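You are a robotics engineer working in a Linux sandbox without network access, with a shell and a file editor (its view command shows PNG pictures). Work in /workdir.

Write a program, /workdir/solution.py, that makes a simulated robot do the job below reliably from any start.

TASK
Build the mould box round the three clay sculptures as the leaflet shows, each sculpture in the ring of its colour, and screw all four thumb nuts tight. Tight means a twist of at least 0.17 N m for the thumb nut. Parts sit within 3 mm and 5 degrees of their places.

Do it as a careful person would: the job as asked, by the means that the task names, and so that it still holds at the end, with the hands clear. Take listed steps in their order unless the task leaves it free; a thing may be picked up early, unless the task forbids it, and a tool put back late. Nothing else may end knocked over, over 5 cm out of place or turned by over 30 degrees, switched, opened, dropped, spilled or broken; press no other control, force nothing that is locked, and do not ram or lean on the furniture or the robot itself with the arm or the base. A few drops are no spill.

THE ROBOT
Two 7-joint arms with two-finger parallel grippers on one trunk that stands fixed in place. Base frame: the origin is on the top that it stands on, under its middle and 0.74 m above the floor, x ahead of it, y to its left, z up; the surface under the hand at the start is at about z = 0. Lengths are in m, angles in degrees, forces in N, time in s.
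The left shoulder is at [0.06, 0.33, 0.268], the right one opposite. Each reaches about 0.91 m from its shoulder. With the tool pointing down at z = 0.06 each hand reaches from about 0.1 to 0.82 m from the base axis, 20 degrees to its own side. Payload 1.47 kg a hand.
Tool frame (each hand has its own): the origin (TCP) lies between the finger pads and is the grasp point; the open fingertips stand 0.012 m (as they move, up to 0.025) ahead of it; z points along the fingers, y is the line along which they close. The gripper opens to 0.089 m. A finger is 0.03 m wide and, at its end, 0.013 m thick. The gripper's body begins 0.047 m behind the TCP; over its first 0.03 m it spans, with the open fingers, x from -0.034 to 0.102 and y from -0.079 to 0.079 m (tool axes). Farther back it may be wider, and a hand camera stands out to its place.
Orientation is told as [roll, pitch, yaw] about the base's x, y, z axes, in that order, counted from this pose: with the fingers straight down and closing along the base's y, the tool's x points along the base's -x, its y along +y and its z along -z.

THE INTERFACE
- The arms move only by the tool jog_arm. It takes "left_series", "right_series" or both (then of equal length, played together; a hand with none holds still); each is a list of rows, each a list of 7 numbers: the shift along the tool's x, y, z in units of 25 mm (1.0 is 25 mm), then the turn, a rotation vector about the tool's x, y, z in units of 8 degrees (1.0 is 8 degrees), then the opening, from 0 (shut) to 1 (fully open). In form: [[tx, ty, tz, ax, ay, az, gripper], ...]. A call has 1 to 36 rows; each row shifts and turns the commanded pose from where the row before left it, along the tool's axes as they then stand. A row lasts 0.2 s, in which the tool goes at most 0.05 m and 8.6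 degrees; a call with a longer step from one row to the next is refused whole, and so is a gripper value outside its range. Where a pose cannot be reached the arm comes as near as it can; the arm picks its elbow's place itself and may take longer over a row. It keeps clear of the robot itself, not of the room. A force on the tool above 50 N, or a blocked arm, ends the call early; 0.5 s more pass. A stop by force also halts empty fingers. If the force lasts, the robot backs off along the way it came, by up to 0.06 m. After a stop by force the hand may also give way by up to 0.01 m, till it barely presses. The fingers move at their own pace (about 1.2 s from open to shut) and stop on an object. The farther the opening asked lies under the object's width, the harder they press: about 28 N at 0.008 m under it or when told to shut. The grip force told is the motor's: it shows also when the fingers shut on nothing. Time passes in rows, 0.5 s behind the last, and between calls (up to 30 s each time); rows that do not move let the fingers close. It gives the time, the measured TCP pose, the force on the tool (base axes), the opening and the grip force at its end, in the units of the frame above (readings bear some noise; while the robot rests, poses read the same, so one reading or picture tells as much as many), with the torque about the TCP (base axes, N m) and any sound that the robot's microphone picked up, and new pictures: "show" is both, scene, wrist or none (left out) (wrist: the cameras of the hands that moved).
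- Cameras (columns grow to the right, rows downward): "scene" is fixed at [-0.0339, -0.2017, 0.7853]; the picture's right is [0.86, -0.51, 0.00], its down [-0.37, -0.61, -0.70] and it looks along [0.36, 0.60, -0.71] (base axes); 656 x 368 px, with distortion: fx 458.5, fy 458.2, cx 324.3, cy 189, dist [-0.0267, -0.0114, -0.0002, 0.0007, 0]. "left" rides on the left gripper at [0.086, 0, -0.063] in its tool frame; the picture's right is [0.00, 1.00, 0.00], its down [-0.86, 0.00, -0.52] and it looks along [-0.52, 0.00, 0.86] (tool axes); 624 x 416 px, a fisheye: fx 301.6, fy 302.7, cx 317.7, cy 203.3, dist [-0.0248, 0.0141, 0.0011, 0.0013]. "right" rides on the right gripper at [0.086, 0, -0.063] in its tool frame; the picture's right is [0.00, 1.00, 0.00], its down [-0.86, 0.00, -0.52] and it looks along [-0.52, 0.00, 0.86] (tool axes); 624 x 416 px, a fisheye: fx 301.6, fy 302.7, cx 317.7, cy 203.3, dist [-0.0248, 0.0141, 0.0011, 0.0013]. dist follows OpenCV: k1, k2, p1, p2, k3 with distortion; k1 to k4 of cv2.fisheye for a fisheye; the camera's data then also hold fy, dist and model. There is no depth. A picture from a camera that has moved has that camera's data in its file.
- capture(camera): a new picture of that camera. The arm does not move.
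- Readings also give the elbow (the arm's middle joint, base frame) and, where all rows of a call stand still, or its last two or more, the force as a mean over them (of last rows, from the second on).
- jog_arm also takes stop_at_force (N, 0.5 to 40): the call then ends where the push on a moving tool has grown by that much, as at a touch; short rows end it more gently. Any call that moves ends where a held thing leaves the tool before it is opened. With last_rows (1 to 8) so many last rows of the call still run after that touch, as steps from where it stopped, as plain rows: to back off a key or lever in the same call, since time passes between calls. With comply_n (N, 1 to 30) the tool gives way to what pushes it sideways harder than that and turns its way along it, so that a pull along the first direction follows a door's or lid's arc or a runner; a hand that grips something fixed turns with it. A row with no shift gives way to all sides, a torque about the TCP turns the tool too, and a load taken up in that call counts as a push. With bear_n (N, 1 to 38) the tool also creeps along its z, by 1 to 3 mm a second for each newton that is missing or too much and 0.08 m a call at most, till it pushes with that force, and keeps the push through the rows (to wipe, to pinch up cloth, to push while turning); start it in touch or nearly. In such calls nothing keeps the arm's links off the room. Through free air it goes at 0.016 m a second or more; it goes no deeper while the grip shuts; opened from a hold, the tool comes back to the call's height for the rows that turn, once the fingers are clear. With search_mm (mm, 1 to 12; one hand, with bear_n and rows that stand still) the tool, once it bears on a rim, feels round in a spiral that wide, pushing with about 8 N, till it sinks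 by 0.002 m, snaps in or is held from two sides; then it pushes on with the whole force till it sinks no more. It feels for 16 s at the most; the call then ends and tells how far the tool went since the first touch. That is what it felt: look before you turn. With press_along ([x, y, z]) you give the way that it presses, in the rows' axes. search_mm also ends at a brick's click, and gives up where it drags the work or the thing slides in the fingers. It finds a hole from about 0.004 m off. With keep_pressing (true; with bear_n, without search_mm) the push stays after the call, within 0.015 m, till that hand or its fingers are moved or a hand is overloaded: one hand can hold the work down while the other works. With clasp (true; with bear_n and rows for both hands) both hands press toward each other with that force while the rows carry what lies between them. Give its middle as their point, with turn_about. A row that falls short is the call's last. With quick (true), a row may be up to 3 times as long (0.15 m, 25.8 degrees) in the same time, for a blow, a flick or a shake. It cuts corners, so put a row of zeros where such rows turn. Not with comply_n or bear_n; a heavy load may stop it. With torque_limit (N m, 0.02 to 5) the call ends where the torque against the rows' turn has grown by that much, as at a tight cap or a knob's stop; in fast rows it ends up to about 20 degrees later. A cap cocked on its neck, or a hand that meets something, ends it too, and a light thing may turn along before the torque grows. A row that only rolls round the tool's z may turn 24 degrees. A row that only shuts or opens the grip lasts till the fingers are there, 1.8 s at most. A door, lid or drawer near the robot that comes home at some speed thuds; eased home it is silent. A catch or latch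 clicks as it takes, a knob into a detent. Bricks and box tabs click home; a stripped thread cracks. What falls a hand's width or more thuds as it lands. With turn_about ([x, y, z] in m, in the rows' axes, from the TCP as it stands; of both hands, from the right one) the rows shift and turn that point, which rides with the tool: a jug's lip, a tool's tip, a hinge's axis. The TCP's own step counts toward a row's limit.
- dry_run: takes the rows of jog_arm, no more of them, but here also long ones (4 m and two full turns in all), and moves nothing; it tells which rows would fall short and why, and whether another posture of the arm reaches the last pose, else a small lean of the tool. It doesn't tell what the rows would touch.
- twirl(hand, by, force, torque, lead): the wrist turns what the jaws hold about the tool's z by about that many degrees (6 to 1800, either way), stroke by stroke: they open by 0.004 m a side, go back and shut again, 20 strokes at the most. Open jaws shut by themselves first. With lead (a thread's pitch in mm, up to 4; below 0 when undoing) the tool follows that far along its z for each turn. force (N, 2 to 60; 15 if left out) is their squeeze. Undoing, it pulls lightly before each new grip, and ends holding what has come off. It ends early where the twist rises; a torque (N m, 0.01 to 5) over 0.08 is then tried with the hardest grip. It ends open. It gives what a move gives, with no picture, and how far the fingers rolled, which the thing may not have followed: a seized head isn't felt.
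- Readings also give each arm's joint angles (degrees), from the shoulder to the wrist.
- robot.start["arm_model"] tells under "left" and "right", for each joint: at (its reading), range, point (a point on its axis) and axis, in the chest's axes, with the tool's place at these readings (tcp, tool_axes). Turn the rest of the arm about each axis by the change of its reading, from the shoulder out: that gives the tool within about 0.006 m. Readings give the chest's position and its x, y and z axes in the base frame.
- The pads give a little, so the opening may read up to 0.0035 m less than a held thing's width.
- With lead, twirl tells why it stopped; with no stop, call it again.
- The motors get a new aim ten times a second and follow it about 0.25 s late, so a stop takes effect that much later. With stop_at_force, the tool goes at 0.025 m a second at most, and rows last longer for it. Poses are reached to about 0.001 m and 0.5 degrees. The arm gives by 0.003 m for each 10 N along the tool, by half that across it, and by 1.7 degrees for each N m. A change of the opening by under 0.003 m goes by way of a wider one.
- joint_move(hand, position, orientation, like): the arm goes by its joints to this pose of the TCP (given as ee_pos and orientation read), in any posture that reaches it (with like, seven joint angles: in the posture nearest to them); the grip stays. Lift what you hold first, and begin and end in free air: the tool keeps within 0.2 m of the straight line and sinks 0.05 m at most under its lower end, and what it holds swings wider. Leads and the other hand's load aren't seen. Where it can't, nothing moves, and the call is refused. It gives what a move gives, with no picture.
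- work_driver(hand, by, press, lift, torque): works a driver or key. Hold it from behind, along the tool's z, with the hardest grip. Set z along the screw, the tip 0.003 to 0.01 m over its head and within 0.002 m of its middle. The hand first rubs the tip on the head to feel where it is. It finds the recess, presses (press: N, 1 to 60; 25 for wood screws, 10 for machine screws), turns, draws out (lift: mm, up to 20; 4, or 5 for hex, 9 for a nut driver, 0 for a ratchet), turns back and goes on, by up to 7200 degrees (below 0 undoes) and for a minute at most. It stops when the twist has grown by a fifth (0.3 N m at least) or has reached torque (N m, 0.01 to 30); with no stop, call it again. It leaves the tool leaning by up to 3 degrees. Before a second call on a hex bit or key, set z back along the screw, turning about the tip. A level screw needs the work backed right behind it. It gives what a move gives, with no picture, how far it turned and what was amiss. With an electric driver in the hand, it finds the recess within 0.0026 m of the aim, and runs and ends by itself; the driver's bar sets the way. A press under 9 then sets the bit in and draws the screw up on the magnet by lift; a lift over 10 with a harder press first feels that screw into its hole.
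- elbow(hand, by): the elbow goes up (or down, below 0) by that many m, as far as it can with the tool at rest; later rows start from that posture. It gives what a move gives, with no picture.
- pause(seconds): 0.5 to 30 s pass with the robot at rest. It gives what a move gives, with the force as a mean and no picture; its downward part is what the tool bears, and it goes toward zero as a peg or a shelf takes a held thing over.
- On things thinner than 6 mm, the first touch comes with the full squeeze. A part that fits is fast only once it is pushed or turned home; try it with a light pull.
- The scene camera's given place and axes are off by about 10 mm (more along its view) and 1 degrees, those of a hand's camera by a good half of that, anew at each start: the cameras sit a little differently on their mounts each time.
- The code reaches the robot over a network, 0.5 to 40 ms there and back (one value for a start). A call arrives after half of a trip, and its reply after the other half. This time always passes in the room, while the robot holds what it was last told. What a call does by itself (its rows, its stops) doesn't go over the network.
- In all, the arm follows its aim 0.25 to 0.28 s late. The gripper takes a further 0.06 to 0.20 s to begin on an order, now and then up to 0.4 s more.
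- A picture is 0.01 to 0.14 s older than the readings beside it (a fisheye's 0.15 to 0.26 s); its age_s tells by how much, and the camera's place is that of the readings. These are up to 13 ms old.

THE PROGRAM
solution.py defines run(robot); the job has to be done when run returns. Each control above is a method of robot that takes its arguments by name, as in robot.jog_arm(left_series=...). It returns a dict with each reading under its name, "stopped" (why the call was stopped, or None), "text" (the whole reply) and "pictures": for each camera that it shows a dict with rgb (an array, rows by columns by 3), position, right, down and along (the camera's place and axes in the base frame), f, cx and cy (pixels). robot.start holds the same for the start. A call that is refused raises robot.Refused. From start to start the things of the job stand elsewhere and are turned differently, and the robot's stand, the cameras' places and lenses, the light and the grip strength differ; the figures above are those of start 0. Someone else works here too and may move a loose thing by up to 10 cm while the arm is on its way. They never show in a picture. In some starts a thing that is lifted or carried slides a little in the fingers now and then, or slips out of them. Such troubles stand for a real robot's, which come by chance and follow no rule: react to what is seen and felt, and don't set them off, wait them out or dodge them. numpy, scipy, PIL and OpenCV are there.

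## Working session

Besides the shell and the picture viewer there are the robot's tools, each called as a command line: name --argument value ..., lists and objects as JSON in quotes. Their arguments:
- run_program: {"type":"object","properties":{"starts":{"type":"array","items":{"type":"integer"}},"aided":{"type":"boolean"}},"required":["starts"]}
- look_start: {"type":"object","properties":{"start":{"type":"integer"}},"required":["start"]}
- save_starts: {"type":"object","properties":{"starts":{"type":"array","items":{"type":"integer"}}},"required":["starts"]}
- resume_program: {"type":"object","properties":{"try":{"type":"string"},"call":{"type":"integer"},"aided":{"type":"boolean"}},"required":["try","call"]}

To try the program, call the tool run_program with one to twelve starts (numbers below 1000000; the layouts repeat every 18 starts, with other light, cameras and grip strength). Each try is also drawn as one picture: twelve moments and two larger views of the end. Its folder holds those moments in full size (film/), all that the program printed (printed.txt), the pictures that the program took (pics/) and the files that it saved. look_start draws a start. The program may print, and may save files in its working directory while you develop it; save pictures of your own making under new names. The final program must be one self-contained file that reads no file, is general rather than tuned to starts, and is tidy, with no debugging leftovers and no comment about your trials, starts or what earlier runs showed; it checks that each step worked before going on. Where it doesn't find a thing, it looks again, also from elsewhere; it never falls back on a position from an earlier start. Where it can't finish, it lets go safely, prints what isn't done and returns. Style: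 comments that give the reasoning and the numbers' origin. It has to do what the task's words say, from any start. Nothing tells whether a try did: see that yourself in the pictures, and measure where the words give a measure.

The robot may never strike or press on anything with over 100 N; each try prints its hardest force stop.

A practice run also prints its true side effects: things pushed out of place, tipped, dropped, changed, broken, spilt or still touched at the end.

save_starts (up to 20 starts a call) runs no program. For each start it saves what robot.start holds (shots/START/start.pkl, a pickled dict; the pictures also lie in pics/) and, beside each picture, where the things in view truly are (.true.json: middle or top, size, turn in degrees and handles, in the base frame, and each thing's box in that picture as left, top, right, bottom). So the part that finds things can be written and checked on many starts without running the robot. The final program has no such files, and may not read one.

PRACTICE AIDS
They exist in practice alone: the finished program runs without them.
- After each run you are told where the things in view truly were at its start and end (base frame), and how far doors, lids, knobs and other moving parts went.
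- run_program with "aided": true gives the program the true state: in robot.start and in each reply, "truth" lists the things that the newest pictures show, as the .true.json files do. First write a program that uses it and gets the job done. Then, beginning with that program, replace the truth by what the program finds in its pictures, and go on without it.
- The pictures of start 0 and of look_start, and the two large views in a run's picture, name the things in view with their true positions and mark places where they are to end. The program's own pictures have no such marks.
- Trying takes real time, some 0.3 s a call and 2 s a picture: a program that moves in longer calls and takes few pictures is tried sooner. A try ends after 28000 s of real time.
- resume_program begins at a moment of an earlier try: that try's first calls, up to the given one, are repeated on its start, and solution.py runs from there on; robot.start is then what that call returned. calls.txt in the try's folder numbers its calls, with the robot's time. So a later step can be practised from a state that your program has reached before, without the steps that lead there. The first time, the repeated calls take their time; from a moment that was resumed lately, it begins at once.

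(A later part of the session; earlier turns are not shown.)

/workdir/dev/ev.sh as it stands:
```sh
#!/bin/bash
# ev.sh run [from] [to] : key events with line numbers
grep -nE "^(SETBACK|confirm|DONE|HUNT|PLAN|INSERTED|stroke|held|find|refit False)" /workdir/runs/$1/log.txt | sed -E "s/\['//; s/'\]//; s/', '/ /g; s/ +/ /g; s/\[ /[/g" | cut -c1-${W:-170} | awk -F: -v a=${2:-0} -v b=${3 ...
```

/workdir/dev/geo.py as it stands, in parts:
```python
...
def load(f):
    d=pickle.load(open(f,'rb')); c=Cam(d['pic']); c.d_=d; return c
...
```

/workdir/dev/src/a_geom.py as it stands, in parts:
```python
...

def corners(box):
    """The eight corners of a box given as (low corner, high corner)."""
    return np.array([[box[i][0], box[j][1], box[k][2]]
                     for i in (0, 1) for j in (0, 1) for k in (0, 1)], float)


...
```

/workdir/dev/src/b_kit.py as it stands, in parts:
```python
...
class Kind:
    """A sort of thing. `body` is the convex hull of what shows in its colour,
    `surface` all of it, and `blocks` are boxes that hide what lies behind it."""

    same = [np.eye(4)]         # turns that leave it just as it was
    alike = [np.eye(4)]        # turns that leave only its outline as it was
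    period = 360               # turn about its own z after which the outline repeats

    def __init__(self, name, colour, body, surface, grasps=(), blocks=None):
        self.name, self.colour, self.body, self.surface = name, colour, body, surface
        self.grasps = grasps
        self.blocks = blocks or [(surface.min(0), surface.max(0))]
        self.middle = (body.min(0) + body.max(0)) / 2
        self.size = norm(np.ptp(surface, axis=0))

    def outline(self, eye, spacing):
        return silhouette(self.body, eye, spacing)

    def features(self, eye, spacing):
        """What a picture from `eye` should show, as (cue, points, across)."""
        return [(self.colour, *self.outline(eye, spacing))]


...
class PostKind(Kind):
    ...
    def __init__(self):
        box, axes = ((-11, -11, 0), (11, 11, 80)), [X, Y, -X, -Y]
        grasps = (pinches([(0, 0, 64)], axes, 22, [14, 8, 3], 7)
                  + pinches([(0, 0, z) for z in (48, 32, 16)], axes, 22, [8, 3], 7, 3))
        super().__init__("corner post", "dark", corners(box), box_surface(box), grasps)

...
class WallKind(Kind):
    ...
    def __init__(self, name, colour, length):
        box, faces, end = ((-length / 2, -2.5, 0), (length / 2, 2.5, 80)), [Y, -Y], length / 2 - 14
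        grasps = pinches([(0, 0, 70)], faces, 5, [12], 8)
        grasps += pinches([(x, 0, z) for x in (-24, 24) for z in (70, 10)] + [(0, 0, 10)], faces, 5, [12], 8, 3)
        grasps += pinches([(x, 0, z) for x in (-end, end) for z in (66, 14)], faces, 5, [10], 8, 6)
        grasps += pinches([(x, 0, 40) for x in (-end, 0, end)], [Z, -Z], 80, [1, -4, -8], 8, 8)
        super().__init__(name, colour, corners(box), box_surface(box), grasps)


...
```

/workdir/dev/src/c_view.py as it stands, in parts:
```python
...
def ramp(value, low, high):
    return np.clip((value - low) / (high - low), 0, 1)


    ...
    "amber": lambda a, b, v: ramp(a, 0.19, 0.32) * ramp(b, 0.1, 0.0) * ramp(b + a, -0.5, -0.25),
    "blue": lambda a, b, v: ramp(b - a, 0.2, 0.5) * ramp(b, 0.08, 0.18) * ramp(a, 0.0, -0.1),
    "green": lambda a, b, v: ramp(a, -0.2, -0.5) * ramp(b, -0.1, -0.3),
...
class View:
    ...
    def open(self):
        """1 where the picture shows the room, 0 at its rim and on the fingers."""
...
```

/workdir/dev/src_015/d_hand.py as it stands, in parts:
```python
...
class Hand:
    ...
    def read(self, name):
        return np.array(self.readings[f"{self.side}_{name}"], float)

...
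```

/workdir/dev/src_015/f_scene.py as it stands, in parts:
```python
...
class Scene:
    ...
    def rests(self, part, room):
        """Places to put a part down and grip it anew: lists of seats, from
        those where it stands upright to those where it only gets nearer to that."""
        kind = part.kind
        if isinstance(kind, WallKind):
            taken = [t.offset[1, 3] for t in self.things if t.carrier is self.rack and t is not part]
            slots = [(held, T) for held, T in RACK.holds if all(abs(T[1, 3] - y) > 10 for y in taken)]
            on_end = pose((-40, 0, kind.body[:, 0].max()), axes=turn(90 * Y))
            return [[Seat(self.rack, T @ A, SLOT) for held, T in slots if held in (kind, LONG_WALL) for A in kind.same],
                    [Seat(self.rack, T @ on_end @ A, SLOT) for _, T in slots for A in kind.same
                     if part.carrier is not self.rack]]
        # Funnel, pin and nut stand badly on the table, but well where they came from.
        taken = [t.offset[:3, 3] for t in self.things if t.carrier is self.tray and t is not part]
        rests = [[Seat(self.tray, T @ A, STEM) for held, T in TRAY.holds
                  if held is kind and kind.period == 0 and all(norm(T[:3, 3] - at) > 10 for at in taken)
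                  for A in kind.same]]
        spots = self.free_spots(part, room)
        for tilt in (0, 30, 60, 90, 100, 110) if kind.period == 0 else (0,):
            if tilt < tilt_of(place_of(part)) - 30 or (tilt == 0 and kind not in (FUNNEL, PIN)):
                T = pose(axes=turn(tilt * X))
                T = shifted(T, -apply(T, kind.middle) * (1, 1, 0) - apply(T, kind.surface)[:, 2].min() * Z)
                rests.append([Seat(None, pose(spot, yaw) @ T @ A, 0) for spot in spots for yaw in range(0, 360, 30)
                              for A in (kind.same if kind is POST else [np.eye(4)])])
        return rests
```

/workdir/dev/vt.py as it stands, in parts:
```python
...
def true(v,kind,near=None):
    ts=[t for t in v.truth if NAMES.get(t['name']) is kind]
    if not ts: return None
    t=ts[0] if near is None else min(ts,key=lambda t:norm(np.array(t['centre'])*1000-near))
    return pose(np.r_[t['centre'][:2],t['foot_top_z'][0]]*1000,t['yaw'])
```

View /workdir/v/a.png

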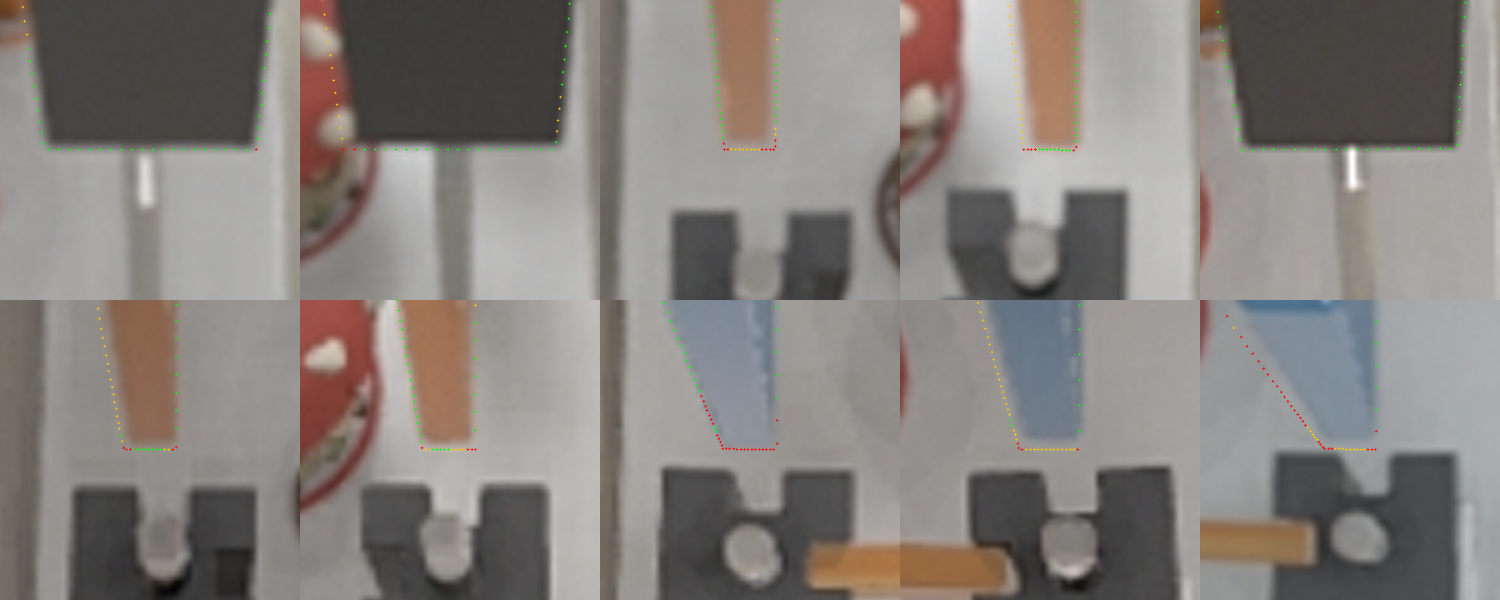

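```bash
cd /workdir/dev; cat > ed.py <<'E'
def sub(f,a,b,n=1):
    f=f if '.' in f else __import__('glob').glob(f'/workdir/dev/src/{f}_*.py')[0]
    s=open(f).read(); assert s.count(a)>=1,(f,a); assert n==0 or s.count(a)==1,('many',f,a); open(f,'w').write(s.replace(a,b))
def between(f,a,b,new):
    f=f if '.' in f else __import__('glob').glob(f'/workdir/dev/src/{f}_*.py')[0]
    s=open(f).read(); i=s.index(a); j=s.index(b,i) if b else len(s); open(f,'w').write(s[:i]+new+s[j:])
E
python3 - <<'E'
from ed import *
sub('a','''def corners(box):
    """The eight corners of a box given as (low corner, high corner)."""
    return np.array([[box[i][0], box[j][1], box[k][2]]
                     for i in (0, 1) for j in (0, 1) for k in (0, 1)], float)''','''def corners(box, inset=(0, 0, 0)):
    """The eight corners of a box given as (low corner, high corner)."""
    return np.array(list(itertools.product(*zip(np.add(box[0], inset), np.subtract(box[1], inset)))), float)''')
sub('b','"dark", corners(box),','"dark", corners(box, (0.25, 0.25, 0.5)),')
sub('b','colour, corners(box), box','colour, corners(box, (0.6, 0.08, 0.2)), box')
sub('b','''    `surface` all of it, and `blocks` are boxes that hide what lies behind it."""''','''    a little inset for bevelled edges; `surface` is all of it, and `blocks` are
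    boxes that hide what lies behind it."""''')
sub('c','ramp(b - a, 0.2, 0.5) * ramp(b, 0.08, 0.18) * ramp(a, 0.0, -0.1)','ramp(b - a, 0.17, 0.33) * ramp(b, 0.08, 0.18) * ramp(a, 0.0, -0.08)')
sub('f','kind.body[:, 0].max()','kind.surface[:, 0].max()')
E
python3 t12.py 015_start3 015_start6 015_start1 | grep -E "post|wall" | cut -d' ' -f1,2,3,4,7-
```

```text
1 121 corner post 0.94 | 0.94 [-0.3 0.1 0.6] 0.3 | 0.94 [-0.3 0.1 0.7] 0.2 | 0.93 [ 0. 0.1 -0.4] 1.4 
1 192 corner post 0.93 | 0.93 [-0.3 0.4 0.5] 0.1 | 0.93 [-0.3 0.4 0.7] 0.2 | 0.90 [ 0.1 0.4 -0.6] 1.3 
1 210 corner post 0.92 | 0.89 [-0.6 -0.3 0.1] 0.6 | 0.89 [-0.7 -0.3 0.2] 0.5 | 0.89 [-0.2 -0.2 -1.1] 1.9 
1 228 corner post 0.60 | 0.93 [0.2 0.8 1.5] 0.5 | 0.93 [0.2 0.8 1.7] 0.6 | 0.90 [0.5 0.8 0.6] 0.7 
3 298 corner post 0.92 | 0.90 [-0.7 -0.2 0.5] 0.6 | 0.90 [-0.8 -0.2 0.6] 0.4 | 0.89 [-0.4 -0.2 -0.5] 2.2 
3 319 corner post 0.90 | 0.92 [ 0.2 -0.8 0.7] 0.3 | 0.92 [ 0.1 -0.8 0.8] 0.4 | 0.88 [ 0.5 -0.6 -0.2] 1.4 
3 333 corner post 0.77 | 0.93 [-0.3 0.1 1.3] 0.1 | 0.93 [-0.3 0.1 1.4] 0.2 | 0.90 [0. 0.2 0.5] 1.4 
3 353 corner post 0.79 | 0.92 [-0.2 -1. 1. ] 0.7 | 0.92 [-0.2 -1. 1. ] 0.7 | 0.87 [-0.1 -0.9 0.4] 2.4 
6 128 corner post 0.89 | 0.89 [-0.4 -0.2 0.1] 0.4 | 0.91 [-0.4 -0.2 0.2] 0.3 | 0.87 [-0. -0.2 -1. ] 1.9 
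6 149 corner post 0.91 | 0.89 [-0.3 -0.9 0.4] 0.6 | 0.89 [-0.3 -0.9 0.5] 0.5 | 0.89 [ 0.2 -0.8 -0.7] 1.7 
6 168 corner post 0.93 | 0.94 [-0.2 0.1 -0.3] 0.2 | 0.95 [-0.2 0.1 -0.2] 0.2 | 0.91 [ 0.1 0.1 -1.2] 1.4 
6 210 corner post 0.90 | 0.95 [ 0.5 -0.4 0.3] 0.5 | 0.95 [ 0.4 -0.4 0.4] 0.7 | 0.92 [ 0.7 -0.3 -0.3] 1.0 
1 301 long wall 0.97 | 0.97 [ 0.3 -0. -0.9] 0.1 | 0.97 [ 0.2 -0. -0.1] 0.1 | 0.98 [ 0.3 -0. -1. ] 0.3 
3 409 long wall 0.98 | 0.97 [-0.7 0.2 1.1] 0.3 | 0.95 [-0.8 0.2 1.7] 0.2 | 0.97 [-0.6 0.2 0. ] 0.8 
3 425 long wall 1.00 | 0.99 [ 0.1 -0.3 0.6] 0.2 | 0.99 [ 0. -0.3 1. ] 0.1 | 0.99 [ 0.4 -0.3 -1.8] 0.7 
6 294 long wall 0.87 | 0.93 [-1.2 0.1 0.9] 0.8 | 0.94 [-1.2 0.1 0.9] 0.8 | 0.96 [-1.3 0.1 1.3] 1.4 
1 247 short wall 0.65 | 0.67 [-0.4 0.5 0.7] 0.4 | 0.65 [-0.5 0.5 0.9] 0.3 | 0.64 [-0.4 0.4 -0.5] 1.3 
1 281 short wall 0.72 | 0.72 [ 0.1 0. -0.2] 0.1 | 0.71 [ 0.1 0. -0.1] 0.2 | 0.71 [-0.2 0.1 -0.3] 1.3 
3 366 short wall 0.68 | 0.67 [ 0.3 0.1 -1.2] 0.2 | 0.66 [ 0.2 0.1 -0.8] 0.3 | 0.72 [ 0.8 0.1 -3.5] 1.0 
3 387 short wall 0.74 | 0.73 [-0.1 0.3 0.2] 0.3 | 0.73 [-0.1 0.3 0.2] 0.3 | 0.72 [-0.5 0.3 -0.1] 2.0 
6 251 short wall 0.91 | 0.92 [ 0.3 0.3 -0.3] 0.2 | 0.92 [ 0.3 0.3 -0.4] 0.3 | 0.92 [-0.7 0.2 0.5] 2.7 
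6 268 short wall 0.95 | 0.95 [-0.3 -0.2 -0.4] 0.3 | 0.95 [-0.3 -0.2 -0.5] 0.2 | 0.94 [-1.8 -0.2 1.1] 4.2 
```

```bash
cd /workdir/dev; n=$(grep -n "STOP" ../runs/015_start6/log.txt | grep -v "force *$\|: force\|left the tool" | cut -c1-260); echo "$n"; W=150 ./ev.sh 015_start6 385 900 | grep -v "confirm False 0.0\|^[0-9]*:find" | head -60; python3 - <<'E'
import json,glob,numpy as np
lo=[];
for f in sorted(glob.glob('/workdir/shots/*/pics/*scene.true.json')):
    d=json.load(open(f)); d=d if isinstance(d,list) else d.get('things',d)
    K=[t for t in d if t['name'] in ('mould box base','clay cottage','clay pumpkin','clay acorn','corner post','short wall','long wall','clamp frame','pouring funnel','depth pin','thumb nut')]
    c=np.array([t['centre'] for t in K]); lo.append((f.split('/')[3],c[:,1].min(),c[:,1].max(),c[:,0].min(),c[:,0].max()))
a=np.array([l[1:] for l in lo]); print(len(lo),a.min(0),a.max(0))
E
```

```text
46:  #40 83s jog_a L3 bear_n=6 search=4 p[302.  372.9  42. ] o[  0.3   1.1 160.2] F[-1.  -0.2  5.1] T0.05 w27.6 STOP row 3 : it sank and bears again, or is held from two sides {'the left tool went since the first touch': [-0.002, 0.0011, -0.0006]}
461:  #338 566s jog_a L1 p[396.6 400.3  39.7] o[ -2.3   6.6 -27.1] F[-0.6 -2.5 11.4] T0.02 w0.2 STOP row 1 : the force on the tool passed its limit at 50 N (the readings are from after the stop) 
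641:  #472 834s jog_a L32 p[518.2 422.2 161.2] o[  -1.5   -4.1 -121.4] F[ 0.6 -0.7  0.7] T-0.02 w20.9 STOP row 21 : the force on the tool passed its limit at 63 N (the readings are from after the stop) 
388:confirm True 0.74/73 off [0.3 0.3 -0.7] short wall [292.2 494. 54. ] yaw 174.7 tilt 0.0 | err [-0.8 -0. -0. ] yaw 175.0 tilt 0
389:DONE short wall 462s cpu 53
390:PLAN long wall cost 0.9 goal [357. 62. 88. -172. 0. 0. 0.] [288. 16. 97. -112. 0. 0. 0.]
402:held 0.55/132 0.53/131 0.55/132 0.55/132 moved [0. 0. 0.] [0. 0. 0.] long wall [334.8 410.6 168.5] yaw -95.2 tilt 0.4 | err [-0.2 -1.4 0.5] yaw -9
409:held 0.56/126 0.57/128 0.56/126 0.56/126 moved [-0.1 0.1 0.5] [-0. -0.4 0.2] long wall [337.3 412. 131.3] yaw -95.4 tilt 0.1 | err [0.3 -2. -0.7] 
417:held 0.64/124 0.63/125 0.62/127 0.63/124 moved [1.9 0.4 0.1] [-0.3 1.5 -0.1] long wall [338.6 409.9 123. ] yaw -92.6 tilt 7.0 | err [-0.4 -1.1 -1.
420:INSERTED long wall False [1.5 -3.3 68.9]
424:confirm False 0.92/112 off [4.7 -1.1 1.1] long wall [336.3 411.7 54. ] yaw -95.3 tilt 0.0 | err [-1.7 0.7 -70. ] yaw -93.0 tilt 8
425:SETBACK the long wall does not sit as it should
437:HUNT False 0.34/207 0.32/200 0.33/155 0.24/191 [([0.338, 0.411, 0.124], 8), ([0.268, 0.63, 0.045], 0)]
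453:HUNT True 0.20/1162 0.20/1189 0.14/909 0.15/991 long wall [390.1 400.7 12.4] yaw -27.2 tilt 87.7 | err [0.1 -0.3 -0.6] yaw -27.0 tilt 87
454:PLAN long wall cost 41.3 REST tilt 90 [340. 12. 32. -39. 2. 7. 0.] [355. 72. 76. -272. -90. 4. 0.]
462:SETBACK the grip on the long wall is 0 mm wide
491:HUNT True 0.92/1012 0.92/1012 0.93/1028 0.93/1028 long wall [395.3 407.1 12. ] yaw -23.4 tilt 89.0 | err [0.3 0.1 -0. ] yaw -23.0 tilt 88
492:PLAN long wall cost 40.0 REST tilt 90 [346. 13. 31. -36. 3. 6. 0.] [356. 72. 76. -273. -90. 4. 0.]
501:SETBACK the grip on the long wall is 0 mm wide
514:refit False 0.10/197 long wall [395.8 409.6 12. ] yaw -20.3 tilt 89.0 | err [2.8 -9.4 -0. ] yaw 0.0 tilt 91
516:HUNT True 0.98/209 0.98/209 0.98/209 0.98/209 long wall [393.2 420. 12.9] yaw 179.4 tilt 91.6 | err [0.2 1. 0.9] yaw 0.0 tilt 91
532:HUNT True 0.96/1024 0.96/1024 0.96/1024 0.94/1031 long wall [393. 419.5 12.3] yaw -0.4 tilt 90.4 | err [0. 0.5 0.3] yaw 0.0 tilt 91
533:PLAN long wall cost 39.5 REST tilt 90 [345. 15. 27. -15. 0. -0. 0.] [357. 64. 78. -265. -82. -7. 0.]
545:held 0.79/191 0.79/191 0.79/191 0.68/191 moved [0. 0. 0.] [0. 0. 0.] long wall [229.5 646.1 203. ] yaw -164.6 tilt 90.1 | err [0.5 0.1 0. ] yaw 79
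549:INSERTED long wall True [-0.6 -0.4 -0.6]
553:confirm True 0.59/147 off [0.1 -0.2 0.3] long wall [229. 646. 76.5] yaw -111.3 tilt 90.0 | err [1. 1. 0.5] yaw 159.0 tilt 90
554:PLAN long wall cost 22.2 REST tilt 0 [397. 63. 85. -174. -5. 45. 0.] [349. 62. 84. -173. 5. -45. 0.]
566:held 1.00/59 1.00/59 1.00/59 0.95/59 moved [2.3 0.1 3.2] [0.1 2.4 -0. ] long wall [229.7 647.1 168.3] yaw 69.4 tilt 2.3 | err [0.7 2.1 -4.7] yaw 6
574:held 0.95/59 0.95/59 0.95/59 0.95/59 moved [-0.7 0. -0.2] [0. -0.8 -0. ] long wall [227.5 644.3 50.7] yaw 69.1 tilt 1.2 | err [0.5 2.3 -5.3] yaw 6
577:INSERTED long wall True [-0.4 0.9 2.5]
581:confirm False 0.98/118 off [-1.3 -2.7 0.5] long wall [228.1 644.2 45. ] yaw 69.0 tilt 0.0 | err [0.1 0.2 -7. ] yaw 69.0 tilt 6
582:SETBACK the long wall does not sit as it should
606:refit False 0.16/576 long wall [230.1 644.5 40. ] yaw 70.3 tilt 0.0 | err [2.1 0.5 -12. ] yaw 69.0 tilt 6
610:HUNT True 0.31/91 0.28/80 0.26/100 0.28/92 long wall [325.2 -264.7 53.1] yaw -177.3 tilt 47.3 | err [57.2 -894.7 8.1] yaw -111.0 tilt 0
611:SETBACK no way was found to grip the long wall
635:refit False 0.02/891 long wall [324.7 -264.5 53.1] yaw -175.9 tilt 47.3 | err [56.7 -894.5 8.1] yaw -111.0 tilt 0
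639:HUNT True 0.95/174 0.95/149 0.95/150 0.54/272 long wall [227.1 645.1 51.8] yaw -110.4 tilt 6.8 | err [-0.9 1.1 -0.2] yaw 69.0 tilt 6
640:PLAN long wall cost 2.4 goal [362. 62. 94. -173. 0. 7. 0.] [289. 16. 97. -112. 0. 0. 0.]
642:SETBACK stopped in row 21 (left hand): the force on the tool passed its limit at 63 N (the readings are from after the stop); the commanded pose i
669:HUNT True 0.70/758 0.18/942 0.18/1175 0.18/961 long wall [227.9 644.5 52. ] yaw -111.1 tilt 6.3 | err [-0.1 0.5 0. ] yaw 69.0 tilt 6
670:PLAN long wall cost 2.0 goal [361. 62. 94. -173. -1. 6. 0.] [289. 17. 97. -112. 0. 0. 0.]
679:SETBACK stopped in row 4 (left hand): the held thing left the tool; the commanded pose is now the measured one
682:SETBACK the long wall could not be fitted
22 [-0.286  0.301  0.071  0.413] [0.143 0.742 0.155 0.504]
```

```bash
cd /workdir/dev; python3 - <<'E'
import json,glob,numpy as np
for f in sorted(glob.glob('/workdir/shots/*/pics/*scene.true.json'),key=lambda f:int(f.split('/')[3])):
    d=json.load(open(f)); d=d if isinstance(d,list) else d.get('things',d)
    K=[t for t in d if t['name'] in ('mould box base','clay cottage','clay pumpkin','clay acorn','corner post','short wall','long wall','clamp frame','pouring funnel','depth pin','thumb nut')]
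    t=min(K,key=lambda t:t['centre'][1]); b=[t['centre'][:2] for t in K if 'base' in t['name']]
    print(f.split('/')[3],t['name'][-6:],t['centre'][:2],b,end=' | ')
print(); print(sorted({t['name'] for t in d}))
E
```

```text
0 r post [0.422, 0.118] [[0.265, 0.44]] | 1 r post [0.409, 0.119] [[0.346, 0.433]] | 2 r post [0.421, 0.126] [[0.268, 0.436]] | 3 r post [0.413, 0.112] [[0.292, 0.422]] | 4 r post [0.422, 0.121] [[0.318, 0.447]] | 5 r post [0.418, 0.122] [[0.252, 0.437]] | 6  acorn [0.207, 0.103] [[0.286, 0.415]] | 7 r post [0.442, 0.127] [[0.31, 0.431]] | 8 r post [0.413, 0.112] [[0.307, 0.423]] | 9 r post [0.461, 0.143] [[0.268, 0.444]] | 10 r post [0.413, 0.112] [[0.311, 0.421]] | 11  acorn [0.218, 0.131] [[0.308, 0.441]] | 12  acorn [0.203, 0.096] [[0.326, 0.427]] | 13 r post [0.431, -0.286] [[0.329, 0.046]] | 14  acorn [0.157, 0.083] [[0.342, 0.442]] | 15  acorn [0.143, 0.097] [[0.306, 0.436]] | 16  acorn [0.215, 0.088] [[0.327, 0.435]] | 17 r post [0.412, 0.111] [[0.269, 0.431]] | 18 r post [0.422, 0.118] [[0.265, 0.441]] | 19 r post [0.409, 0.119] [[0.347, 0.433]] | 31 r post [0.431, -0.286] [[0.329, 0.046]] | 1003 r post [0.431, -0.286] [[0.329, 0.046]] | 
['clamp frame', 'clay acorn', 'clay cottage', 'clay pumpkin', 'corner post', 'depth pin', 'long wall', 'mould box base', 'pouring funnel', 'short wall', 'thumb nut']
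```

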